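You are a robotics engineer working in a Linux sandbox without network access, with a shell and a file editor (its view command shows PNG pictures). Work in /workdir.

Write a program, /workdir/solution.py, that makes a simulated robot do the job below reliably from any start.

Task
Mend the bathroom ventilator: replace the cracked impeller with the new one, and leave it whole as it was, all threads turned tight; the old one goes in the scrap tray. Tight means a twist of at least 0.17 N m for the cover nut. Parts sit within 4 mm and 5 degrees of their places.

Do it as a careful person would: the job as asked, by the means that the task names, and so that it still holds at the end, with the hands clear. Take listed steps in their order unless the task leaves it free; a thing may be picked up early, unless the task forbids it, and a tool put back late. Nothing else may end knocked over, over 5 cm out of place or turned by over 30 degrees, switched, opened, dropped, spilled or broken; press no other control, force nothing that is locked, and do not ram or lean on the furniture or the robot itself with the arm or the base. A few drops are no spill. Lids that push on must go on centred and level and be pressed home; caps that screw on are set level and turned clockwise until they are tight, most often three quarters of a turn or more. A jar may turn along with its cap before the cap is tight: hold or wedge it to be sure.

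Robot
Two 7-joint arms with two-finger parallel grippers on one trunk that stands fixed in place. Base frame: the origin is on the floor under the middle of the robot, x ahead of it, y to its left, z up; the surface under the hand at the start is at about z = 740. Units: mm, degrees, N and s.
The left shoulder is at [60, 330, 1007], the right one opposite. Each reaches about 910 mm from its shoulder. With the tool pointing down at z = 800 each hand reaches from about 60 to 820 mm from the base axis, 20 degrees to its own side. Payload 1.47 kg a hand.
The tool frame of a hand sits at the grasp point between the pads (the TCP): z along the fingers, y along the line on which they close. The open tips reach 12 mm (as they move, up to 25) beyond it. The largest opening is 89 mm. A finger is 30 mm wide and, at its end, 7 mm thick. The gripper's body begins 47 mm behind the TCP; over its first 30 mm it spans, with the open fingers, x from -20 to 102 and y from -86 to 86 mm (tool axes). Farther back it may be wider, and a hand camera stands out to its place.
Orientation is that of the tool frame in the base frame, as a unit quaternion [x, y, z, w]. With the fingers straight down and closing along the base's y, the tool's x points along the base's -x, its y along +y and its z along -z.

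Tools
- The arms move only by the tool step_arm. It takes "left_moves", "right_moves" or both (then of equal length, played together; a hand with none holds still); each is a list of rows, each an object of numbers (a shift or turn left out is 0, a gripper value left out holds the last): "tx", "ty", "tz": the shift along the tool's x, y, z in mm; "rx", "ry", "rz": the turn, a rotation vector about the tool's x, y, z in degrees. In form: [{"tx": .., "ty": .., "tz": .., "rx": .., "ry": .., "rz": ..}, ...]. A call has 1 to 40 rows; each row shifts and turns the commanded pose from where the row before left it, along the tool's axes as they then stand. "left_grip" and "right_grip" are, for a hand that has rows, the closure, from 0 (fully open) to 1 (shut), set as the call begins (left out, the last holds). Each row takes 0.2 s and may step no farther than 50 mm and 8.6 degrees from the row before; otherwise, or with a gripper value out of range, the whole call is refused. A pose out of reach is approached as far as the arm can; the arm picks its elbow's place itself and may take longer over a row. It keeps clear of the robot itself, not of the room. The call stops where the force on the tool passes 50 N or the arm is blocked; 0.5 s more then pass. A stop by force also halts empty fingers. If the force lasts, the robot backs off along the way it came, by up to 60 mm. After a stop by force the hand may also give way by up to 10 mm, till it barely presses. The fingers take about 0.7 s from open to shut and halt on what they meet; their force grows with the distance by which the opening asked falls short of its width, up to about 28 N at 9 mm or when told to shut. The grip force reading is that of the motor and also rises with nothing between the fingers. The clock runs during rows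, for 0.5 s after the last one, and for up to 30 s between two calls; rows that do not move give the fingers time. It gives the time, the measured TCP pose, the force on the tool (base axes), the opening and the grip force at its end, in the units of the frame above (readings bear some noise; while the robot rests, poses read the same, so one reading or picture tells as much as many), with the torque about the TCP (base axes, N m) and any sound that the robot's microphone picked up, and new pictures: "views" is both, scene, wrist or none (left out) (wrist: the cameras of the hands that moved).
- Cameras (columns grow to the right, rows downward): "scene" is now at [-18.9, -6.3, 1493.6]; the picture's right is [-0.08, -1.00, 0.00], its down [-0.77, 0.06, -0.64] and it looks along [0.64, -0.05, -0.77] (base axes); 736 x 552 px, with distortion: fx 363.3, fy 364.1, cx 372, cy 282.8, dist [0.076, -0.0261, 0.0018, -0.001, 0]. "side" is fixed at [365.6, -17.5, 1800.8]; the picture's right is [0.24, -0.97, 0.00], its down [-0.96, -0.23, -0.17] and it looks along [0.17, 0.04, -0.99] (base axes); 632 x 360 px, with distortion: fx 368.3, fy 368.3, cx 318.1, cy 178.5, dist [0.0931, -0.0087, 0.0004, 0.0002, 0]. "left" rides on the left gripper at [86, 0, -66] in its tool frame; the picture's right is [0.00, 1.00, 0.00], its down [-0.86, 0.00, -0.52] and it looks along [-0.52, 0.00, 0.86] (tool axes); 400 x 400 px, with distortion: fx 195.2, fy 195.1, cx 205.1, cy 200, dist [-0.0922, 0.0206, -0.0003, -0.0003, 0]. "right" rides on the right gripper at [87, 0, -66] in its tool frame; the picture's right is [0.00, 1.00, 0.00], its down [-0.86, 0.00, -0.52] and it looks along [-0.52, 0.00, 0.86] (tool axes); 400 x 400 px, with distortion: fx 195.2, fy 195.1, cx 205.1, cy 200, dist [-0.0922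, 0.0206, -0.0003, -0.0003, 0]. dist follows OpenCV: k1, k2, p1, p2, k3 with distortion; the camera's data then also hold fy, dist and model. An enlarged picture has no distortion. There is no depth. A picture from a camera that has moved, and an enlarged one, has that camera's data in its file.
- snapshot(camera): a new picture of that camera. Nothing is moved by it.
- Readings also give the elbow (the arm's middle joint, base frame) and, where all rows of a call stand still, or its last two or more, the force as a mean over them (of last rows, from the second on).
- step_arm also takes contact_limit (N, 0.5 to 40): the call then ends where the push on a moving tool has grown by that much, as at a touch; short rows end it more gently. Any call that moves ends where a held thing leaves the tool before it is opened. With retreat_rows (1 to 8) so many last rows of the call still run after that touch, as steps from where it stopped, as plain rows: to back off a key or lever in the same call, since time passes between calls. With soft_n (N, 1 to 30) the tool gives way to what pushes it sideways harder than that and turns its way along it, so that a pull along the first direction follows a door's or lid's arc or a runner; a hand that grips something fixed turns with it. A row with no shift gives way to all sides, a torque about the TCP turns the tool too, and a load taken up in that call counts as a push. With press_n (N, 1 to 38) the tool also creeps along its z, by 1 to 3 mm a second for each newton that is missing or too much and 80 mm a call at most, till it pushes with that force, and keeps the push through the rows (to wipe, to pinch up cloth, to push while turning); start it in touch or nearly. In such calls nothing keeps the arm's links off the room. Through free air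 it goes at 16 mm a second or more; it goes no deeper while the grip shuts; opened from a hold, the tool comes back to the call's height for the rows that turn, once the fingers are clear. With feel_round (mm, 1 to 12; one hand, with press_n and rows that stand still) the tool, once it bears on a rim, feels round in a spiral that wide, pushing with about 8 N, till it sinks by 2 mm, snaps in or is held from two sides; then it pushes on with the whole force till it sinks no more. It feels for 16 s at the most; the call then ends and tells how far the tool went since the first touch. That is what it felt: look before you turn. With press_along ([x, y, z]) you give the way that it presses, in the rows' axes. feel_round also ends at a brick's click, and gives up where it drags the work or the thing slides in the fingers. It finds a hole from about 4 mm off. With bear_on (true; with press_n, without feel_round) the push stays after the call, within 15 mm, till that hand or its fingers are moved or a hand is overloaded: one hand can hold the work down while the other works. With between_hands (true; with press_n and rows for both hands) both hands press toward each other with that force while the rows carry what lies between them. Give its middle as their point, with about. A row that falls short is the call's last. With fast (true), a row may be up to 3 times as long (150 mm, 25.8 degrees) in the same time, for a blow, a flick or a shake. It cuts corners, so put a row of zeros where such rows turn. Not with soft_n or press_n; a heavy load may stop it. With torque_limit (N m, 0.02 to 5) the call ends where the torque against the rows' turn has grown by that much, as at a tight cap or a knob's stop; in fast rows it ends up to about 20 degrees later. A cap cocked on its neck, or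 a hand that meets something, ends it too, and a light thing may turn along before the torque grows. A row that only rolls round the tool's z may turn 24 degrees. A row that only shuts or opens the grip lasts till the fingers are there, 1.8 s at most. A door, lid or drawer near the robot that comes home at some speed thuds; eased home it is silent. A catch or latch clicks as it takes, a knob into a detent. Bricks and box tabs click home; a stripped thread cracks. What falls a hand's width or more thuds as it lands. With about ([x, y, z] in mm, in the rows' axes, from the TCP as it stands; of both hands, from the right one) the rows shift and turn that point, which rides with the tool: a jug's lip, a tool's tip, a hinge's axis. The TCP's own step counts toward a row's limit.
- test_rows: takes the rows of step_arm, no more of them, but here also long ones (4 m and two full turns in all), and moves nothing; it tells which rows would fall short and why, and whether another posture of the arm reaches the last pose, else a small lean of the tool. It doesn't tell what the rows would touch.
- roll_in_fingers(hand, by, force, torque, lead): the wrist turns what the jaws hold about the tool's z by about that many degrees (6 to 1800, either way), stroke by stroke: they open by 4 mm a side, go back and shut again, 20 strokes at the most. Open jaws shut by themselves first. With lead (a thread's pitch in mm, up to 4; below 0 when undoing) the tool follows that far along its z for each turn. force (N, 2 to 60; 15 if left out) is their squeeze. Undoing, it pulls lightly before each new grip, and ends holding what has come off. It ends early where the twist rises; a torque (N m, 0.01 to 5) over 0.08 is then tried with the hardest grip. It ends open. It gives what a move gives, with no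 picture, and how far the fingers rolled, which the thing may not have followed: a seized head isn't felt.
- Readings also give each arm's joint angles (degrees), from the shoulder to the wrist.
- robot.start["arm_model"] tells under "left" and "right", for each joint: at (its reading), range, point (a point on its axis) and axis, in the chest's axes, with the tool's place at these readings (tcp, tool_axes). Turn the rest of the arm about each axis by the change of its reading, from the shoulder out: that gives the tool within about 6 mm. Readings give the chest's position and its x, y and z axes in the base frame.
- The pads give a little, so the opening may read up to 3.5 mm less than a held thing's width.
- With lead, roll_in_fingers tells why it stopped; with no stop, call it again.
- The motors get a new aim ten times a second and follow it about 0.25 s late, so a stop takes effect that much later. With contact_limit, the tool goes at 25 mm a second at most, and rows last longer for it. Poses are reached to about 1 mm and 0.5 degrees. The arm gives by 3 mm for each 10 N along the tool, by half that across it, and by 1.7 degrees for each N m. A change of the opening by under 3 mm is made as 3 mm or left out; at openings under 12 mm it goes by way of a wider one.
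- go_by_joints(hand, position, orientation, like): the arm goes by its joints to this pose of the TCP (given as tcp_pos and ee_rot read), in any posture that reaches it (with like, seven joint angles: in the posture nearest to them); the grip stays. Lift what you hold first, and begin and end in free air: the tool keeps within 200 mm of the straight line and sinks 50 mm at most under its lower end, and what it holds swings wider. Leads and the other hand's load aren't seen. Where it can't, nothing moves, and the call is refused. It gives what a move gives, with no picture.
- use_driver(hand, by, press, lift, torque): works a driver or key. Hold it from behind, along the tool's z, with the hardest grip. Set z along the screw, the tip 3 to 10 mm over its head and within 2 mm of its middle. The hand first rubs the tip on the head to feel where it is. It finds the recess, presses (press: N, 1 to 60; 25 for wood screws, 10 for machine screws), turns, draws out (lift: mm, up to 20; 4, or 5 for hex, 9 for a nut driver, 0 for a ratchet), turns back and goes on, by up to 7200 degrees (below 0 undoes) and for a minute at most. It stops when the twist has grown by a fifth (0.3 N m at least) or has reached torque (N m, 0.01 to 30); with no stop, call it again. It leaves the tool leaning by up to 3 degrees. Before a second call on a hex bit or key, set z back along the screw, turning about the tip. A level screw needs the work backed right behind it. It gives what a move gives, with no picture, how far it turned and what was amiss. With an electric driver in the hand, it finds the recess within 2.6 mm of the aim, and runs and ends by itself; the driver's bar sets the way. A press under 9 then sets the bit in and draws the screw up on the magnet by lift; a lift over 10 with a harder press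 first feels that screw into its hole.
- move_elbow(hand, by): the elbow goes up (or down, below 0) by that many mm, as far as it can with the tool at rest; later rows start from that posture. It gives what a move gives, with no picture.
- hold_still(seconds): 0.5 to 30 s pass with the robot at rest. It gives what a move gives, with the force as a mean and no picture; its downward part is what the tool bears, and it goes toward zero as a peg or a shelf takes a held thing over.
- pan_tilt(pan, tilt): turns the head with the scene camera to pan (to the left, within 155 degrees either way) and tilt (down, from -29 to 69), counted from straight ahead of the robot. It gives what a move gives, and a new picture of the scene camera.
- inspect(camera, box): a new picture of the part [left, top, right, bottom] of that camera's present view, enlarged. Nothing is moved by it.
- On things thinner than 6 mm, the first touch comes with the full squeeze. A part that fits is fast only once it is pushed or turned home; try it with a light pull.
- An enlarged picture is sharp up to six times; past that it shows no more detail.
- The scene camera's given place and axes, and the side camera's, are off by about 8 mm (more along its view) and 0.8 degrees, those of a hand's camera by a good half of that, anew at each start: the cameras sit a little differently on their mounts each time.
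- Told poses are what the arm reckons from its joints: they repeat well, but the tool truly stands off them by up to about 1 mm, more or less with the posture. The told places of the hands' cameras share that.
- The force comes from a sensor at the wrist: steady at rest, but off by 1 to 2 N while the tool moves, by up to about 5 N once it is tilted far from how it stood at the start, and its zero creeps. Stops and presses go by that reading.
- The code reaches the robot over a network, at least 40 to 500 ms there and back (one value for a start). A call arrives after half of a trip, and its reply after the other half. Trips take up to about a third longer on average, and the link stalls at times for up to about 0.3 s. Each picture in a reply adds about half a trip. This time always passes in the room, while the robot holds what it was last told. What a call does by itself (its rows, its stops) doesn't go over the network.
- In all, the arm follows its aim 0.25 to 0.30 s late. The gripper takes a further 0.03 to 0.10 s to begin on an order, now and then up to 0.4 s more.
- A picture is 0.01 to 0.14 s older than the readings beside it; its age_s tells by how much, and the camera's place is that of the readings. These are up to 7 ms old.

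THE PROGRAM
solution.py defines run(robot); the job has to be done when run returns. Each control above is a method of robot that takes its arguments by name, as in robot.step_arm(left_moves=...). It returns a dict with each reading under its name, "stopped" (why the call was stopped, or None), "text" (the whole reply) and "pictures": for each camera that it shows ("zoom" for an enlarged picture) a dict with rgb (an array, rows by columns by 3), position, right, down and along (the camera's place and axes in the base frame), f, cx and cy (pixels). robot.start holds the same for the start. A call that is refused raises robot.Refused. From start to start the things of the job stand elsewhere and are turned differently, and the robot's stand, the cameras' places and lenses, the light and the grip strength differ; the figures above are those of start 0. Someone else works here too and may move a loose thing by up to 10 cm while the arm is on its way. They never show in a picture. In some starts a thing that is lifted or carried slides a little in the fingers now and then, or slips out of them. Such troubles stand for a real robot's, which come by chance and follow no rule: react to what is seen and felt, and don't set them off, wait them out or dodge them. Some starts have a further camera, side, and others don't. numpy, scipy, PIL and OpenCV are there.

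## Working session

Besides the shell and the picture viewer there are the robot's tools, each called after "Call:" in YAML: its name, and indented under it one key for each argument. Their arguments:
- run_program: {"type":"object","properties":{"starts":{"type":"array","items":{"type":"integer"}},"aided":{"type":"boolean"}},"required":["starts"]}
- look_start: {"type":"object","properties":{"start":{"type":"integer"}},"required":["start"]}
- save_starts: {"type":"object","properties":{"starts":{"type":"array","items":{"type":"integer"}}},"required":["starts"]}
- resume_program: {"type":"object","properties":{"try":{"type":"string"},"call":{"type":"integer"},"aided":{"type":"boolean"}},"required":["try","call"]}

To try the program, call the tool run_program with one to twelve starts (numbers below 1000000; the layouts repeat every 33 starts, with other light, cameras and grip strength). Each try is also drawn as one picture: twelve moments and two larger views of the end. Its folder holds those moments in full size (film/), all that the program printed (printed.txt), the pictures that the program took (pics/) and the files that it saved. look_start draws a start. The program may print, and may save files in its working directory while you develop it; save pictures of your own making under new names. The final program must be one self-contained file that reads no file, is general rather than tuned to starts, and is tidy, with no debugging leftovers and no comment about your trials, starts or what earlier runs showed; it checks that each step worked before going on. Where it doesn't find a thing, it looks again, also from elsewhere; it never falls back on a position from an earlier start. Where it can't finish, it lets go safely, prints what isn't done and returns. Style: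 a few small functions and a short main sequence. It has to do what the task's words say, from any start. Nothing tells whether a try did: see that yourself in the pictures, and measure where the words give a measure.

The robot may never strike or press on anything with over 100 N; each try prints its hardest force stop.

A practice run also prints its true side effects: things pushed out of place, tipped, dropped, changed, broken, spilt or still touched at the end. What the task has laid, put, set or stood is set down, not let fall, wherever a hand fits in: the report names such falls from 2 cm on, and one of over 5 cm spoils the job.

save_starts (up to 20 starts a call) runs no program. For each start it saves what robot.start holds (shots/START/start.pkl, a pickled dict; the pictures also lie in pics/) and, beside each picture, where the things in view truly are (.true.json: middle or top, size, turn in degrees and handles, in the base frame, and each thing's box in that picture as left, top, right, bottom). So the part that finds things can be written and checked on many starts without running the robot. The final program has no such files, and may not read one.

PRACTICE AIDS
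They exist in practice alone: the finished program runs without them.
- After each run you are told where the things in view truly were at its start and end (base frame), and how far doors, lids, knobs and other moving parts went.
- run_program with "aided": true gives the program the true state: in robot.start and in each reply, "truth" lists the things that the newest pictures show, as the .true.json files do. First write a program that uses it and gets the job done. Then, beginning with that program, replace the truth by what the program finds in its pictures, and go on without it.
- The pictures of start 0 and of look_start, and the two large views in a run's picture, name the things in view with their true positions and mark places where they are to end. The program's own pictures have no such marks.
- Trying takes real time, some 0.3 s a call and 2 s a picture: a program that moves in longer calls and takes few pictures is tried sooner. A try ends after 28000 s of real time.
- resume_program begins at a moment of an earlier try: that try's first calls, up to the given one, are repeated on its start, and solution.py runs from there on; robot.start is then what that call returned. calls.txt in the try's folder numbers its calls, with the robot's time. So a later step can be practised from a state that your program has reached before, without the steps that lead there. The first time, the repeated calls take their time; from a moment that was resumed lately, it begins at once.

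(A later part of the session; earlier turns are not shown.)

Call:
run_program:
  starts: [7013,8124,9235,10346,11457,12568]

```text
start 7013: the program ran to its end; ended at 914 s after 409 calls; force stops 0; side effects: none; picture: runs/053_start7013/film.png
truly, at the start (base frame, mm): new impeller middle [443.0, 88.0, 761.0], turned 48.0 degrees; inlet ring middle [645.0, 140.0, 814.0], turned -90.0 degrees; dust filter middle [645.0, 140.0, 829.0], turned -90.0 degrees; louvred cover middle [645.0, 140.0, 836.0], turned -90.0 degrees; cover nut middle [586.0, 199.0, 855.0], turned -90.0 degrees; cover nut middle [704.0, 81.0, 855.0], turned -90.0 degrees; scrap top [555.0, -200.0, 753.0], turned -90.0 degrees; letter flap of flat 7 middle [512.0, -446.0, 1040.0], turned to -0.0 degrees (shut 0.0, open 80.0); letter box door of flat 7 middle [512.0, -446.0, 1007.0], turned to 0.0 degrees (shut 0.0, open 88.0); letter box lock of flat 7 middle [412.0, -460.0, 990.0], turned to 0.0 degrees (shut 0.0, open 90.0); letter box lock of flat 5 middle [412.0, -460.0, 1115.0], turned to 0.0 degrees (shut 0.0, open 90.0); letter box door of flat 5 middle [512.0, -446.0, 1132.0], turned to 0.0 degrees (shut 0.0, open 88.0); scrap tray middle [555.0, -200.0, 762.0], turned -90.0 degrees; letter flap of flat 5 middle [512.0, -446.0, 1165.0], turned to -0.0 degrees (shut 0.0, open 80.0); letter flap of flat 8 middle [242.0, -446.0, 1040.0], turned to -0.0 degrees (shut 0.0, open 80.0); letter box door of flat 8 middle [242.0, -446.0, 1007.0], turned to 0.0 degrees (shut 0.0, open 88.0)
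truly, at the end (base frame, mm): new impeller middle [643.0, 141.0, 784.0], turned 48.0 degrees; inlet ring middle [645.0, 142.0, 814.0], turned -89.0 degrees; dust filter middle [644.0, 142.0, 829.0], turned -85.0 degrees; louvred cover middle [646.0, 141.0, 836.0], turned -90.0 degrees; cover nut middle [585.0, 201.0, 855.0], turned -22.0 degrees; cover nut middle [703.0, 83.0, 855.0], turned -34.0 degrees; cracked impeller middle [558.0, -201.0, 766.0], turned 178.0 degrees; scrap top [555.0, -200.0, 753.0], turned -90.0 degrees; letter box door of flat 8 middle [242.0, -446.0, 1007.0], turned to 0.0 degrees (shut 0.0, open 88.0); letter flap of flat 8 middle [242.0, -446.0, 1040.0], turned to -0.0 degrees (shut 0.0, open 80.0); letter box lock of flat 7 middle [412.0, -460.0, 990.0], turned to 0.0 degrees (shut 0.0, open 90.0); letter box door of flat 6 middle [242.0, -446.0, 1132.0], turned to 0.0 degrees (shut 0.0, open 88.0); letter box lock of flat 5 middle [412.0, -460.0, 1115.0], turned to 0.0 degrees (shut 0.0, open 90.0); letter flap of flat 6 middle [242.0, -446.0, 1165.0], turned to -0.0 degrees (shut 0.0, open 80.0); letter box door of flat 7 middle [512.0, -446.0, 1007.0], turned to 0.0 degrees (shut 0.0, open 88.0); letter flap of flat 7 middle [512.0, -446.0, 1040.0], turned to -0.0 degrees (shut 0.0, open 80.0)
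truly, parts that move: letter flap of flat 7 turns from 0 (shut) to 80 (open) degrees: -0 at the start, -0 to -0 on the way, -0 at the end; letter box door of flat 7 turns from 0 (shut) to 88 (open) degrees: 0 at the start, 0 to 0 on the way, 0 at the end; letter box lock of flat 7 turns from 0 (shut) to 90 (open) degrees: 0 at the start, 0 to 0 on the way, 0 at the end; letter box lock of flat 5 turns from 0 (shut) to 90 (open) degrees: 0 at the start, 0 to 0 on the way, 0 at the end; letter box door of flat 5 turns from 0 (shut) to 88 (open) degrees: 0 at the start, 0 to 0 on the way, 0 at the end; letter flap of flat 5 turns from 0 (shut) to 80 (open) degrees: -0 at the start, -0 to -0 on the way, -0 at the end; letter flap of flat 8 turns from 0 (shut) to 80 (open) degrees: -0 at the start, -0 to -0 on the way, -0 at the end; letter box door of flat 8 turns from 0 (shut) to 88 (open) degrees: 0 at the start, 0 to 0 on the way, 0 at the end

start 8124: the program ran to its end; ended at 957 s after 446 calls; force stops 0; side effects: none; picture: runs/053_start8124/film.png
truly, at the start (base frame, mm): new impeller middle [518.0, 65.0, 762.0], turned -136.0 degrees; inlet ring middle [695.0, 140.0, 814.0], turned -90.0 degrees; dust filter middle [695.0, 140.0, 829.0], turned -90.0 degrees; louvred cover middle [695.0, 140.0, 836.0], turned -90.0 degrees; cover nut middle [636.0, 199.0, 855.0], turned -90.0 degrees; cover nut middle [754.0, 81.0, 855.0], turned -90.0 degrees; scrap top [605.0, -200.0, 753.0], turned -90.0 degrees; letter box door of flat 6 middle [292.0, -446.0, 1132.0], turned to 0.0 degrees (shut 0.0, open 88.0); letter flap of flat 6 middle [292.0, -446.0, 1165.0], turned to -0.0 degrees (shut 0.0, open 80.0); letter flap of flat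 8 middle [292.0, -446.0, 1040.0], turned to -0.0 degrees (shut 0.0, open 80.0); letter box lock of flat 5 middle [462.0, -460.0, 1115.0], turned to 0.0 degrees (shut 0.0, open 90.0); letter box door of flat 8 middle [292.0, -446.0, 1007.0], turned to 0.0 degrees (shut 0.0, open 88.0); letter box door of flat 5 middle [562.0, -446.0, 1132.0], turned to 0.0 degrees (shut 0.0, open 88.0); letter box lock of flat 7 middle [462.0, -460.0, 990.0], turned to 0.0 degrees (shut 0.0, open 90.0); letter flap of flat 5 middle [562.0, -446.0, 1165.0], turned to -0.0 degrees (shut 0.0, open 80.0); letter box lock of flat 6 middle [192.0, -460.0, 1115.0], turned to 0.0 degrees (shut 0.0, open 90.0)
truly, at the end (base frame, mm): new impeller middle [693.0, 137.0, 784.0], turned 88.0 degrees; inlet ring middle [694.0, 139.0, 814.0], turned -89.0 degrees; dust filter middle [694.0, 138.0, 829.0], turned -90.0 degrees; louvred cover middle [694.0, 139.0, 836.0], turned -90.0 degrees; cover nut middle [635.0, 198.0, 855.0], turned 28.0 degrees; cover nut middle [752.0, 79.0, 855.0], turned -21.0 degrees; cracked impeller middle [607.0, -202.0, 766.0], turned -180.0 degrees; scrap top [605.0, -200.0, 753.0], turned -90.0 degrees; letter box door of flat 8 middle [292.0, -446.0, 1007.0], turned to 0.0 degrees (shut 0.0, open 88.0); letter flap of flat 8 middle [292.0, -446.0, 1040.0], turned to -0.0 degrees (shut 0.0, open 80.0); letter box door of flat 6 middle [292.0, -446.0, 1132.0], turned to 0.0 degrees (shut 0.0, open 88.0); letter flap of flat 6 middle [292.0, -446.0, 1165.0], turned to -0.0 degrees (shut 0.0, open 80.0); letter box lock of flat 7 middle [462.0, -460.0, 990.0], turned to 0.0 degrees (shut 0.0, open 90.0); letter box lock of flat 8 middle [192.0, -460.0, 990.0],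 turned to 0.0 degrees (shut 0.0, open 90.0); letter box lock of flat 5 middle [462.0, -460.0, 1115.0], turned to 0.0 degrees (shut 0.0, open 90.0); letter box lock of flat 6 middle [192.0, -460.0, 1115.0], turned to 0.0 degrees (shut 0.0, open 90.0)
truly, parts that move: letter box door of flat 6 turns from 0 (shut) to 88 (open) degrees: 0 at the start, 0 to 0 on the way, 0 at the end; letter flap of flat 6 turns from 0 (shut) to 80 (open) degrees: -0 at the start, -0 to -0 on the way, -0 at the end; letter flap of flat 8 turns from 0 (shut) to 80 (open) degrees: -0 at the start, -0 to -0 on the way, -0 at the end; letter box lock of flat 5 turns from 0 (shut) to 90 (open) degrees: 0 at the start, 0 to 0 on the way, 0 at the end; letter box door of flat 8 turns from 0 (shut) to 88 (open) degrees: 0 at the start, 0 to 0 on the way, 0 at the end; letter box door of flat 5 turns from 0 (shut) to 88 (open) degrees: 0 at the start, 0 to 0 on the way, 0 at the end; letter box lock of flat 7 turns from 0 (shut) to 90 (open) degrees: 0 at the start, 0 to 0 on the way, 0 at the end; letter flap of flat 5 turns from 0 (shut) to 80 (open) degrees: -0 at the start, -0 to -0 on the way, -0 at the end

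start 9235: the program ran to its end; ended at 956 s after 455 calls; force stops 0; side effects: none; picture: runs/053_start9235/film.png
truly, at the start (base frame, mm): new impeller middle [524.0, 95.0, 762.0], turned -61.0 degrees; inlet ring middle [695.0, 140.0, 814.0], turned -90.0 degrees; dust filter middle [695.0, 140.0, 829.0], turned -90.0 degrees; louvred cover middle [695.0, 140.0, 836.0], turned -90.0 degrees; cover nut middle [636.0, 199.0, 855.0], turned -90.0 degrees; cover nut middle [754.0, 81.0, 855.0], turned -90.0 degrees; scrap top [605.0, -200.0, 753.0], turned -90.0 degrees; letter box lock of flat 5 middle [462.0, -460.0, 1115.0], turned to 0.0 degrees (shut 0.0, open 90.0); letter box lock of flat 7 middle [462.0, -460.0, 990.0], turned to 0.0 degrees (shut 0.0, open 90.0); letter flap of flat 7 middle [562.0, -446.0, 1040.0], turned to -0.0 degrees (shut 0.0, open 80.0); letter box door of flat 7 middle [562.0, -446.0, 1007.0], turned to 0.0 degrees (shut 0.0, open 88.0); letter box door of flat 5 middle [562.0, -446.0, 1132.0], turned to 0.0 degrees (shut 0.0, open 88.0); scrap tray middle [605.0, -200.0, 762.0], turned -90.0 degrees; letter flap of flat 8 middle [292.0, -446.0, 1040.0], turned to -0.0 degrees (shut 0.0, open 80.0); letter flap of flat 5 middle [562.0, -446.0, 1165.0], turned to -0.0 degrees (shut 0.0, open 80.0); letter box door of flat 8 middle [292.0, -446.0, 1007.0], turned to 0.0 degrees (shut 0.0, open 88.0)
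truly, at the end (base frame, mm): new impeller middle [696.0, 139.0, 784.0], turned 162.0 degrees; inlet ring middle [695.0, 138.0, 814.0], turned -89.0 degrees; dust filter middle [697.0, 138.0, 829.0], turned -89.0 degrees; louvred cover middle [696.0, 139.0, 836.0], turned -90.0 degrees; cover nut middle [636.0, 198.0, 855.0], turned 28.0 degrees; cover nut middle [754.0, 80.0, 855.0], turned -34.0 degrees; cracked impeller middle [607.0, -203.0, 766.0], turned 180.0 degrees; scrap top [605.0, -200.0, 753.0], turned -90.0 degrees; letter box door of flat 8 middle [292.0, -446.0, 1007.0], turned to 0.0 degrees (shut 0.0, open 88.0); letter flap of flat 8 middle [292.0, -446.0, 1040.0], turned to -0.0 degrees (shut 0.0, open 80.0); letter box door of flat 6 middle [292.0, -446.0, 1132.0], turned to 0.0 degrees (shut 0.0, open 88.0); letter flap of flat 6 middle [292.0, -446.0, 1165.0], turned to -0.0 degrees (shut 0.0, open 80.0); letter box lock of flat 7 middle [462.0, -460.0, 990.0], turned to 0.0 degrees (shut 0.0, open 90.0); letter box lock of flat 8 middle [192.0, -460.0, 990.0], turned to 0.0 degrees (shut 0.0, open 90.0); letter box lock of flat 5 middle [462.0, -460.0, 1115.0], turned to 0.0 degrees (shut 0.0, open 90.0); letter box lock of flat 6 middle [192.0, -460.0, 1115.0], turned to 0.0 degrees (shut 0.0, open 90.0)
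truly, parts that move: letter box lock of flat 5 turns from 0 (shut) to 90 (open) degrees: 0 at the start, 0 to 0 on the way, 0 at the end; letter box lock of flat 7 turns from 0 (shut) to 90 (open) degrees: 0 at the start, 0 to 0 on the way, 0 at the end; letter flap of flat 7 turns from 0 (shut) to 80 (open) degrees: -0 at the start, -0 to -0 on the way, -0 at the end; letter box door of flat 7 turns from 0 (shut) to 88 (open) degrees: 0 at the start, 0 to 0 on the way, 0 at the end; letter box door of flat 5 turns from 0 (shut) to 88 (open) degrees: 0 at the start, 0 to 0 on the way, 0 at the end; letter flap of flat 8 turns from 0 (shut) to 80 (open) degrees: -0 at the start, -0 to -0 on the way, -0 at the end; letter flap of flat 5 turns from 0 (shut) to 80 (open) degrees: -0 at the start, -0 to -0 on the way, -0 at the end; letter box door of flat 8 turns from 0 (shut) to 88 (open) degrees: 0 at the start, 0 to 0 on the way, 0 at the end

start 10346: the program ran to its end; ended at 781 s after 402 calls; force stops 0; side effects: none; picture: runs/053_start10346/film.png
truly, at the start (base frame, mm): new impeller middle [443.0, 88.0, 761.0], turned 48.0 degrees; inlet ring middle [645.0, 140.0, 814.0], turned -90.0 degrees; dust filter middle [645.0, 140.0, 829.0], turned -90.0 degrees; louvred cover middle [645.0, 140.0, 836.0], turned -90.0 degrees; cover nut middle [586.0, 199.0, 855.0], turned -90.0 degrees; cover nut middle [704.0, 81.0, 855.0], turned -90.0 degrees; scrap top [555.0, -200.0, 753.0], turned -90.0 degrees; letter flap of flat 7 middle [512.0, -446.0, 1040.0], turned to -0.0 degrees (shut 0.0, open 80.0); letter box door of flat 7 middle [512.0, -446.0, 1007.0], turned to 0.0 degrees (shut 0.0, open 88.0); letter box door of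 flat 5 middle [512.0, -446.0, 1132.0], turned to 0.0 degrees (shut 0.0, open 88.0); letter box lock of flat 5 middle [412.0, -460.0, 1115.0], turned to 0.0 degrees (shut 0.0, open 90.0); letter box lock of flat 7 middle [412.0, -460.0, 990.0], turned to 0.0 degrees (shut 0.0, open 90.0); letter flap of flat 5 middle [512.0, -446.0, 1165.0], turned to -0.0 degrees (shut 0.0, open 80.0); scrap tray middle [555.0, -200.0, 762.0], turned -90.0 degrees; letter flap of flat 8 middle [242.0, -446.0, 1040.0], turned to -0.0 degrees (shut 0.0, open 80.0); letter box door of flat 8 middle [242.0, -446.0, 1007.0], turned to 0.0 degrees (shut 0.0, open 88.0)
truly, at the end (base frame, mm): new impeller middle [644.0, 139.0, 784.0], turned 48.0 degrees; inlet ring middle [645.0, 140.0, 814.0], turned -89.0 degrees; dust filter middle [646.0, 140.0, 829.0], turned -89.0 degrees; louvred cover middle [645.0, 140.0, 836.0], turned -90.0 degrees; cover nut middle [585.0, 199.0, 855.0], turned -18.0 degrees; cover nut middle [704.0, 81.0, 855.0], turned -23.0 degrees; cracked impeller middle [557.0, -202.0, 766.0], turned 178.0 degrees; scrap top [555.0, -200.0, 753.0], turned -90.0 degrees; letter box door of flat 8 middle [242.0, -446.0, 1007.0], turned to 0.0 degrees (shut 0.0, open 88.0); letter flap of flat 8 middle [242.0, -446.0, 1040.0], turned to -0.0 degrees (shut 0.0, open 80.0); letter box lock of flat 7 middle [412.0, -460.0, 990.0], turned to 0.0 degrees (shut 0.0, open 90.0); letter box door of flat 6 middle [242.0, -446.0, 1132.0], turned to 0.0 degrees (shut 0.0, open 88.0); letter flap of flat 6 middle [242.0, -446.0, 1165.0], turned to -0.0 degrees (shut 0.0, open 80.0); letter box door of flat 7 middle [512.0, -446.0, 1007.0], turned to 0.0 degrees (shut 0.0, open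 88.0); letter flap of flat 7 middle [512.0, -446.0, 1040.0], turned to -0.0 degrees (shut 0.0, open 80.0); letter box lock of flat 8 middle [142.0, -460.0, 990.0], turned to 0.0 degrees (shut 0.0, open 90.0)
truly, parts that move: letter flap of flat 7 turns from 0 (shut) to 80 (open) degrees: -0 at the start, -0 to -0 on the way, -0 at the end; letter box door of flat 7 turns from 0 (shut) to 88 (open) degrees: 0 at the start, 0 to 0 on the way, 0 at the end; letter box door of flat 5 turns from 0 (shut) to 88 (open) degrees: 0 at the start, 0 to 0 on the way, 0 at the end; letter box lock of flat 5 turns from 0 (shut) to 90 (open) degrees: 0 at the start, 0 to 0 on the way, 0 at the end; letter box lock of flat 7 turns from 0 (shut) to 90 (open) degrees: 0 at the start, 0 to 0 on the way, 0 at the end; letter flap of flat 5 turns from 0 (shut) to 80 (open) degrees: -0 at the start, -0 to -0 on the way, -0 at the end; letter flap of flat 8 turns from 0 (shut) to 80 (open) degrees: -0 at the start, -0 to -0 on the way, -0 at the end; letter box door of flat 8 turns from 0 (shut) to 88 (open) degrees: 0 at the start, 0 to 0 on the way, 0 at the end

start 11457: the program ran to its end; ended at 880 s after 448 calls; force stops 0; side effects: none; picture: runs/053_start11457/film.png
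truly, at the start (base frame, mm): new impeller middle [518.0, 65.0, 762.0], turned -136.0 degrees; inlet ring middle [695.0, 140.0, 814.0], turned -90.0 degrees; dust filter middle [695.0, 140.0, 829.0], turned -90.0 degrees; louvred cover middle [695.0, 140.0, 836.0], turned -90.0 degrees; cover nut middle [636.0, 199.0, 855.0], turned -90.0 degrees; cover nut middle [754.0, 81.0, 855.0], turned -90.0 degrees; scrap top [605.0, -200.0, 753.0], turned -90.0 degrees; letter box lock of flat 7 middle [462.0, -460.0, 990.0], turned to 0.0 degrees (shut 0.0, open 90.0); letter flap of flat 7 middle [562.0, -446.0, 1040.0], turned to -0.0 degrees (shut 0.0, open 80.0); letter box door of flat 7 middle [562.0, -446.0, 1007.0], turned to 0.0 degrees (shut 0.0, open 88.0); scrap tray middle [605.0, -200.0, 762.0], turned -90.0 degrees; letter box door of flat 5 middle [562.0, -446.0, 1132.0], turned to 0.0 degrees (shut 0.0, open 88.0); letter flap of flat 8 middle [292.0, -446.0, 1040.0], turned to -0.0 degrees (shut 0.0, open 80.0); letter box door of flat 8 middle [292.0, -446.0, 1007.0], turned to 0.0 degrees (shut 0.0, open 88.0); letter box door of flat 6 middle [292.0, -446.0, 1132.0], turned to 0.0 degrees (shut 0.0, open 88.0); letter flap of flat 6 middle [292.0, -446.0, 1165.0], turned to -0.0 degrees (shut 0.0, open 80.0)
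truly, at the end (base frame, mm): new impeller middle [695.0, 140.0, 784.0], turned 91.0 degrees; inlet ring middle [695.0, 141.0, 814.0], turned -89.0 degrees; dust filter middle [697.0, 140.0, 829.0], turned -89.0 degrees; louvred cover middle [696.0, 140.0, 836.0], turned -90.0 degrees; cover nut middle [635.0, 200.0, 855.0], turned 38.0 degrees; cover nut middle [754.0, 82.0, 855.0], turned -33.0 degrees; cracked impeller middle [607.0, -201.0, 766.0], turned -179.0 degrees; scrap top [605.0, -200.0, 753.0], turned -90.0 degrees; letter box door of flat 8 middle [292.0, -446.0, 1007.0], turned to 0.0 degrees (shut 0.0, open 88.0); letter flap of flat 8 middle [292.0, -446.0, 1040.0], turned to -0.0 degrees (shut 0.0, open 80.0); letter box door of flat 6 middle [292.0, -446.0, 1132.0], turned to 0.0 degrees (shut 0.0, open 88.0); letter flap of flat 6 middle [292.0, -446.0, 1165.0], turned to -0.0 degrees (shut 0.0, open 80.0); letter box lock of flat 7 middle [462.0, -460.0, 990.0], turned to 0.0 degrees (shut 0.0, open 90.0); letter box lock of flat 8 middle [192.0, -460.0, 990.0], turned to 0.0 degrees (shut 0.0, open 90.0); letter box lock of flat 6 middle [192.0, -460.0, 1115.0], turned to 0.0 degrees (shut 0.0, open 90.0); letter box door of flat 7 middle [562.0, -446.0, 1007.0], turned to 0.0 degrees (shut 0.0, open 88.0)
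truly, parts that move: letter box lock of flat 7 turns from 0 (shut) to 90 (open) degrees: 0 at the start, 0 to 0 on the way, 0 at the end; letter flap of flat 7 turns from 0 (shut) to 80 (open) degrees: -0 at the start, -0 to -0 on the way, -0 at the end; letter box door of flat 7 turns from 0 (shut) to 88 (open) degrees: 0 at the start, 0 to 0 on the way, 0 at the end; letter box door of flat 5 turns from 0 (shut) to 88 (open) degrees: 0 at the start, 0 to 0 on the way, 0 at the end; letter flap of flat 8 turns from 0 (shut) to 80 (open) degrees: -0 at the start, -0 to -0 on the way, -0 at the end; letter box door of flat 8 turns from 0 (shut) to 88 (open) degrees: 0 at the start, 0 to 0 on the way, 0 at the end; letter box door of flat 6 turns from 0 (shut) to 88 (open) degrees: 0 at the start, 0 to 0 on the way, 0 at the end; letter flap of flat 6 turns from 0 (shut) to 80 (open) degrees: -0 at the start, -0 to -0 on the way, -0 at the end

start 12568: the program ran to its end; ended at 950 s after 446 calls; force stops 0; side effects: none; picture: runs/053_start12568/film.png
truly, at the start (base frame, mm): new impeller middle [524.0, 95.0, 762.0], turned -61.0 degrees; inlet ring middle [695.0, 140.0, 814.0], turned -90.0 degrees; dust filter middle [695.0, 140.0, 829.0], turned -90.0 degrees; louvred cover middle [695.0, 140.0, 836.0], turned -90.0 degrees; cover nut middle [636.0, 199.0, 855.0], turned -90.0 degrees; cover nut middle [754.0, 81.0, 855.0], turned -90.0 degrees; scrap top [605.0, -200.0, 753.0], turned -90.0 degrees; letter box door of flat 6 middle [292.0, -446.0, 1132.0], turned to 0.0 degrees (shut 0.0, open 88.0); letter flap of flat 8 middle [292.0, -446.0, 1040.0], turned to -0.0 degrees (shut 0.0, open 80.0); letter flap of flat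 6 middle [292.0, -446.0, 1165.0], turned to -0.0 degrees (shut 0.0, open 80.0); letter box door of flat 8 middle [292.0, -446.0, 1007.0], turned to 0.0 degrees (shut 0.0, open 88.0); letter box lock of flat 5 middle [462.0, -460.0, 1115.0], turned to 0.0 degrees (shut 0.0, open 90.0); letter box lock of flat 7 middle [462.0, -460.0, 990.0], turned to 0.0 degrees (shut 0.0, open 90.0); letter box door of flat 5 middle [562.0, -446.0, 1132.0], turned to 0.0 degrees (shut 0.0, open 88.0); letter box lock of flat 6 middle [192.0, -460.0, 1115.0], turned to 0.0 degrees (shut 0.0, open 90.0); letter flap of flat 7 middle [562.0, -446.0, 1040.0], turned to -0.0 degrees (shut 0.0, open 80.0)
truly, at the end (base frame, mm): new impeller middle [696.0, 139.0, 784.0], turned 159.0 degrees; inlet ring middle [695.0, 139.0, 814.0], turned -89.0 degrees; dust filter middle [694.0, 139.0, 829.0], turned -90.0 degrees; louvred cover middle [696.0, 139.0, 836.0], turned -90.0 degrees; cover nut middle [636.0, 199.0, 855.0], turned 28.0 degrees; cover nut middle [754.0, 81.0, 855.0], turned -28.0 degrees; cracked impeller middle [606.0, -202.0, 766.0], turned -179.0 degrees; scrap top [605.0, -200.0, 753.0], turned -90.0 degrees; letter box door of flat 8 middle [292.0, -446.0, 1007.0], turned to 0.0 degrees (shut 0.0, open 88.0); letter flap of flat 8 middle [292.0, -446.0, 1040.0], turned to -0.0 degrees (shut 0.0, open 80.0); letter box door of flat 6 middle [292.0, -446.0, 1132.0], turned to 0.0 degrees (shut 0.0, open 88.0); letter flap of flat 6 middle [292.0, -446.0, 1165.0], turned to -0.0 degrees (shut 0.0, open 80.0); letter box lock of flat 8 middle [192.0, -460.0, 990.0], turned to 0.0 degrees (shut 0.0, open 90.0); letter box lock of flat 5 middle [462.0, -460.0, 1115.0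], turned to 0.0 degrees (shut 0.0, open 90.0); letter box lock of flat 6 middle [192.0, -460.0, 1115.0], turned to 0.0 degrees (shut 0.0, open 90.0); letter box door of flat 7 middle [562.0, -446.0, 1007.0], turned to 0.0 degrees (shut 0.0, open 88.0)
truly, parts that move: letter box door of flat 6 turns from 0 (shut) to 88 (open) degrees: 0 at the start, 0 to 0 on the way, 0 at the end; letter flap of flat 8 turns from 0 (shut) to 80 (open) degrees: -0 at the start, -0 to -0 on the way, -0 at the end; letter flap of flat 6 turns from 0 (shut) to 80 (open) degrees: -0 at the start, -0 to -0 on the way, -0 at the end; letter box door of flat 8 turns from 0 (shut) to 88 (open) degrees: 0 at the start, 0 to 0 on the way, 0 at the end; letter box lock of flat 5 turns from 0 (shut) to 90 (open) degrees: 0 at the start, 0 to 0 on the way, 0 at the end; letter box lock of flat 7 turns from 0 (shut) to 90 (open) degrees: 0 at the start, 0 to 0 on the way, 0 at the end; letter box door of flat 5 turns from 0 (shut) to 88 (open) degrees: 0 at the start, 0 to 0 on the way, 0 at the end; letter box lock of flat 6 turns from 0 (shut) to 90 (open) degrees: 0 at the start, 0 to 0 on the way, 0 at the end
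```

```bash
cd /workdir; cmp solution.py dev/solution_v052.py && cat src/*.py | cmp - solution.py && echo "solution.py = tested version"; echo "printed bytes:"; wc -c runs/05[23]_*/printed.txt | tail -13; ls runs/053_start7013; tail -3 runs/053_start7013/calls.txt | cut -c1-200; echo "tighten/strokes changed since logged run 040?"; diff <(sed -n '/def strokes/,/# -* cap/p' dev/solution_v040.py) <(sed -n '/def strokes/,/# -* cap/p' solution.py) && echo same; cat dev/nuts.py; cd dev; PYTHONPATH=$PYTHONPATH:. python nuts.py 040 | cut -c1-220 | head -30
```

```text
solution.py = tested version
printed bytes:
0 runs/052_start601/printed.txt
0 runs/052_start602/printed.txt
0 runs/052_start603/printed.txt
0 runs/052_start604/printed.txt
0 runs/052_start605/printed.txt
0 runs/052_start606/printed.txt
0 runs/053_start10346/printed.txt
0 runs/053_start11457/printed.txt
0 runs/053_start12568/printed.txt
0 runs/053_start7013/printed.txt
0 runs/053_start8124/printed.txt
0 runs/053_start9235/printed.txt
0 total
calls.txt
film
film.png
pics
printed.txt
solution.py
407 909.8 s step_arm
408 910.1 s snapshot
409 913.4 s step_arm
tighten/strokes changed since logged run 040?
same
import sys,glob,re
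for p in sys.argv[1:]:
  for d in sorted(glob.glob(f'/workdir/runs/{p}*')):
    out=[]
    for seg in re.split(r'\nS ',open(d+'/log.txt').read()):
        if ' tighten [' not in seg.split('\n')[0]: continue
        y=[float(x) for x in re.findall(r'\nD \d+ \w+ cover nut.* yaw (\S+)',seg)]
        L=[l for l in seg.split('\n') if 'l tighten @' in l]
        out.append(('%3d '%((y[0]-y[-1])%360) if y else '')+''.join('T' if 'torque' in l else '.' for l in L))
    print(d[14:],' | '.join('%-16s'%o for o in out))
040_start32 
040_start501  13 ......T.T    |  18 ......TT    
040_start502  12 .......T.T   |  14 ......TT    
040_start503  12 ......T.T    |  17 ......TT    
040_start504  12 ......TT     |  14 ......TT    
040_start505  13 ......TT     |  12 ......T.T   
040_start506  15 .......TT    |  13 ......TT    
040_start507  18 ......TT     |  14 ......TT    
040_start508  15 ......TT     |  14 ......TT    
040_start509  13 ......TT     |  18 ......TT    
```

View /workdir/runs/053_start7013/film.png

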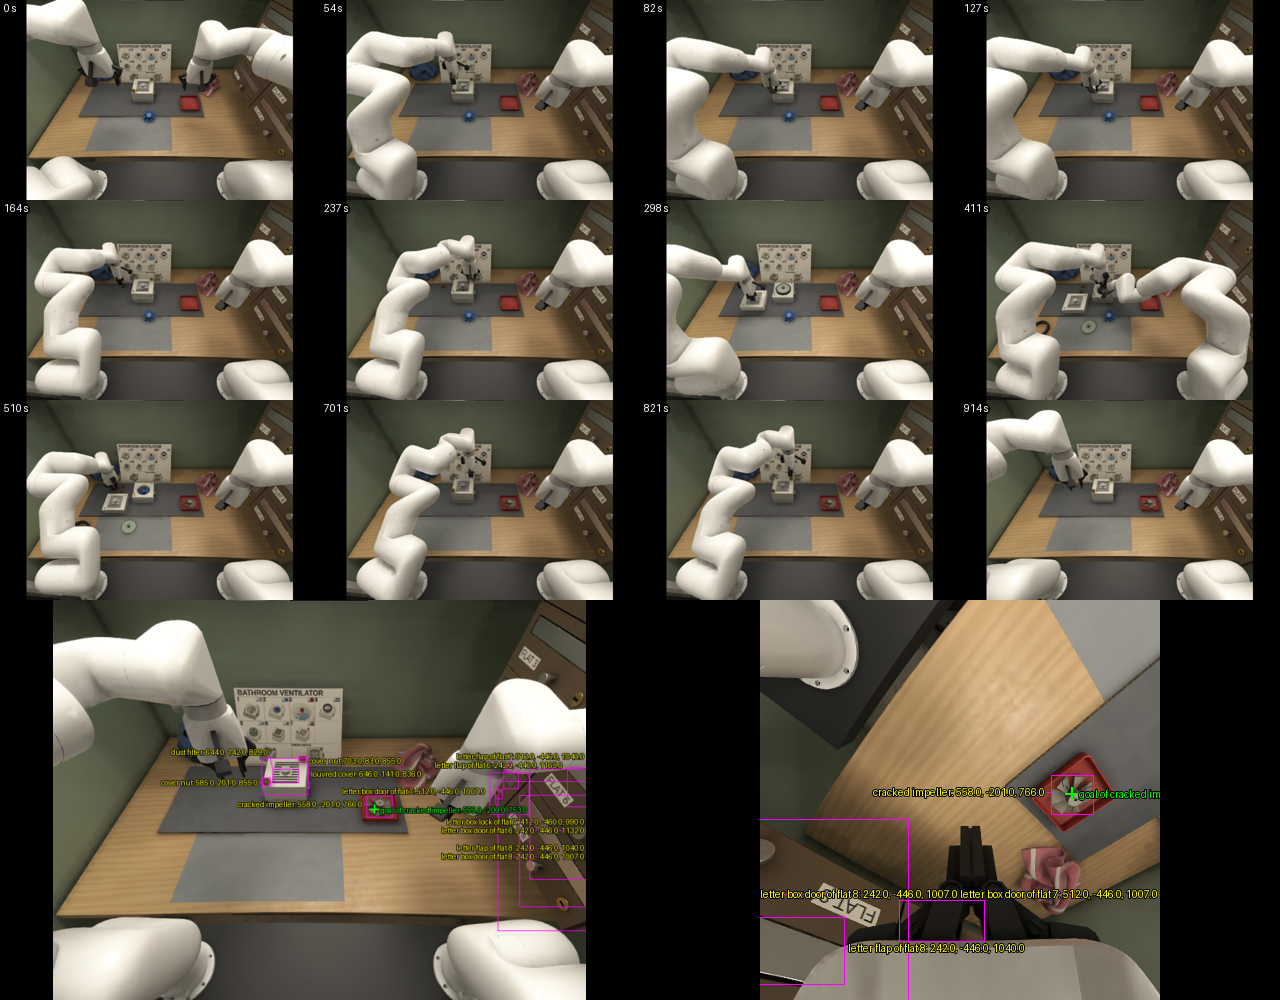

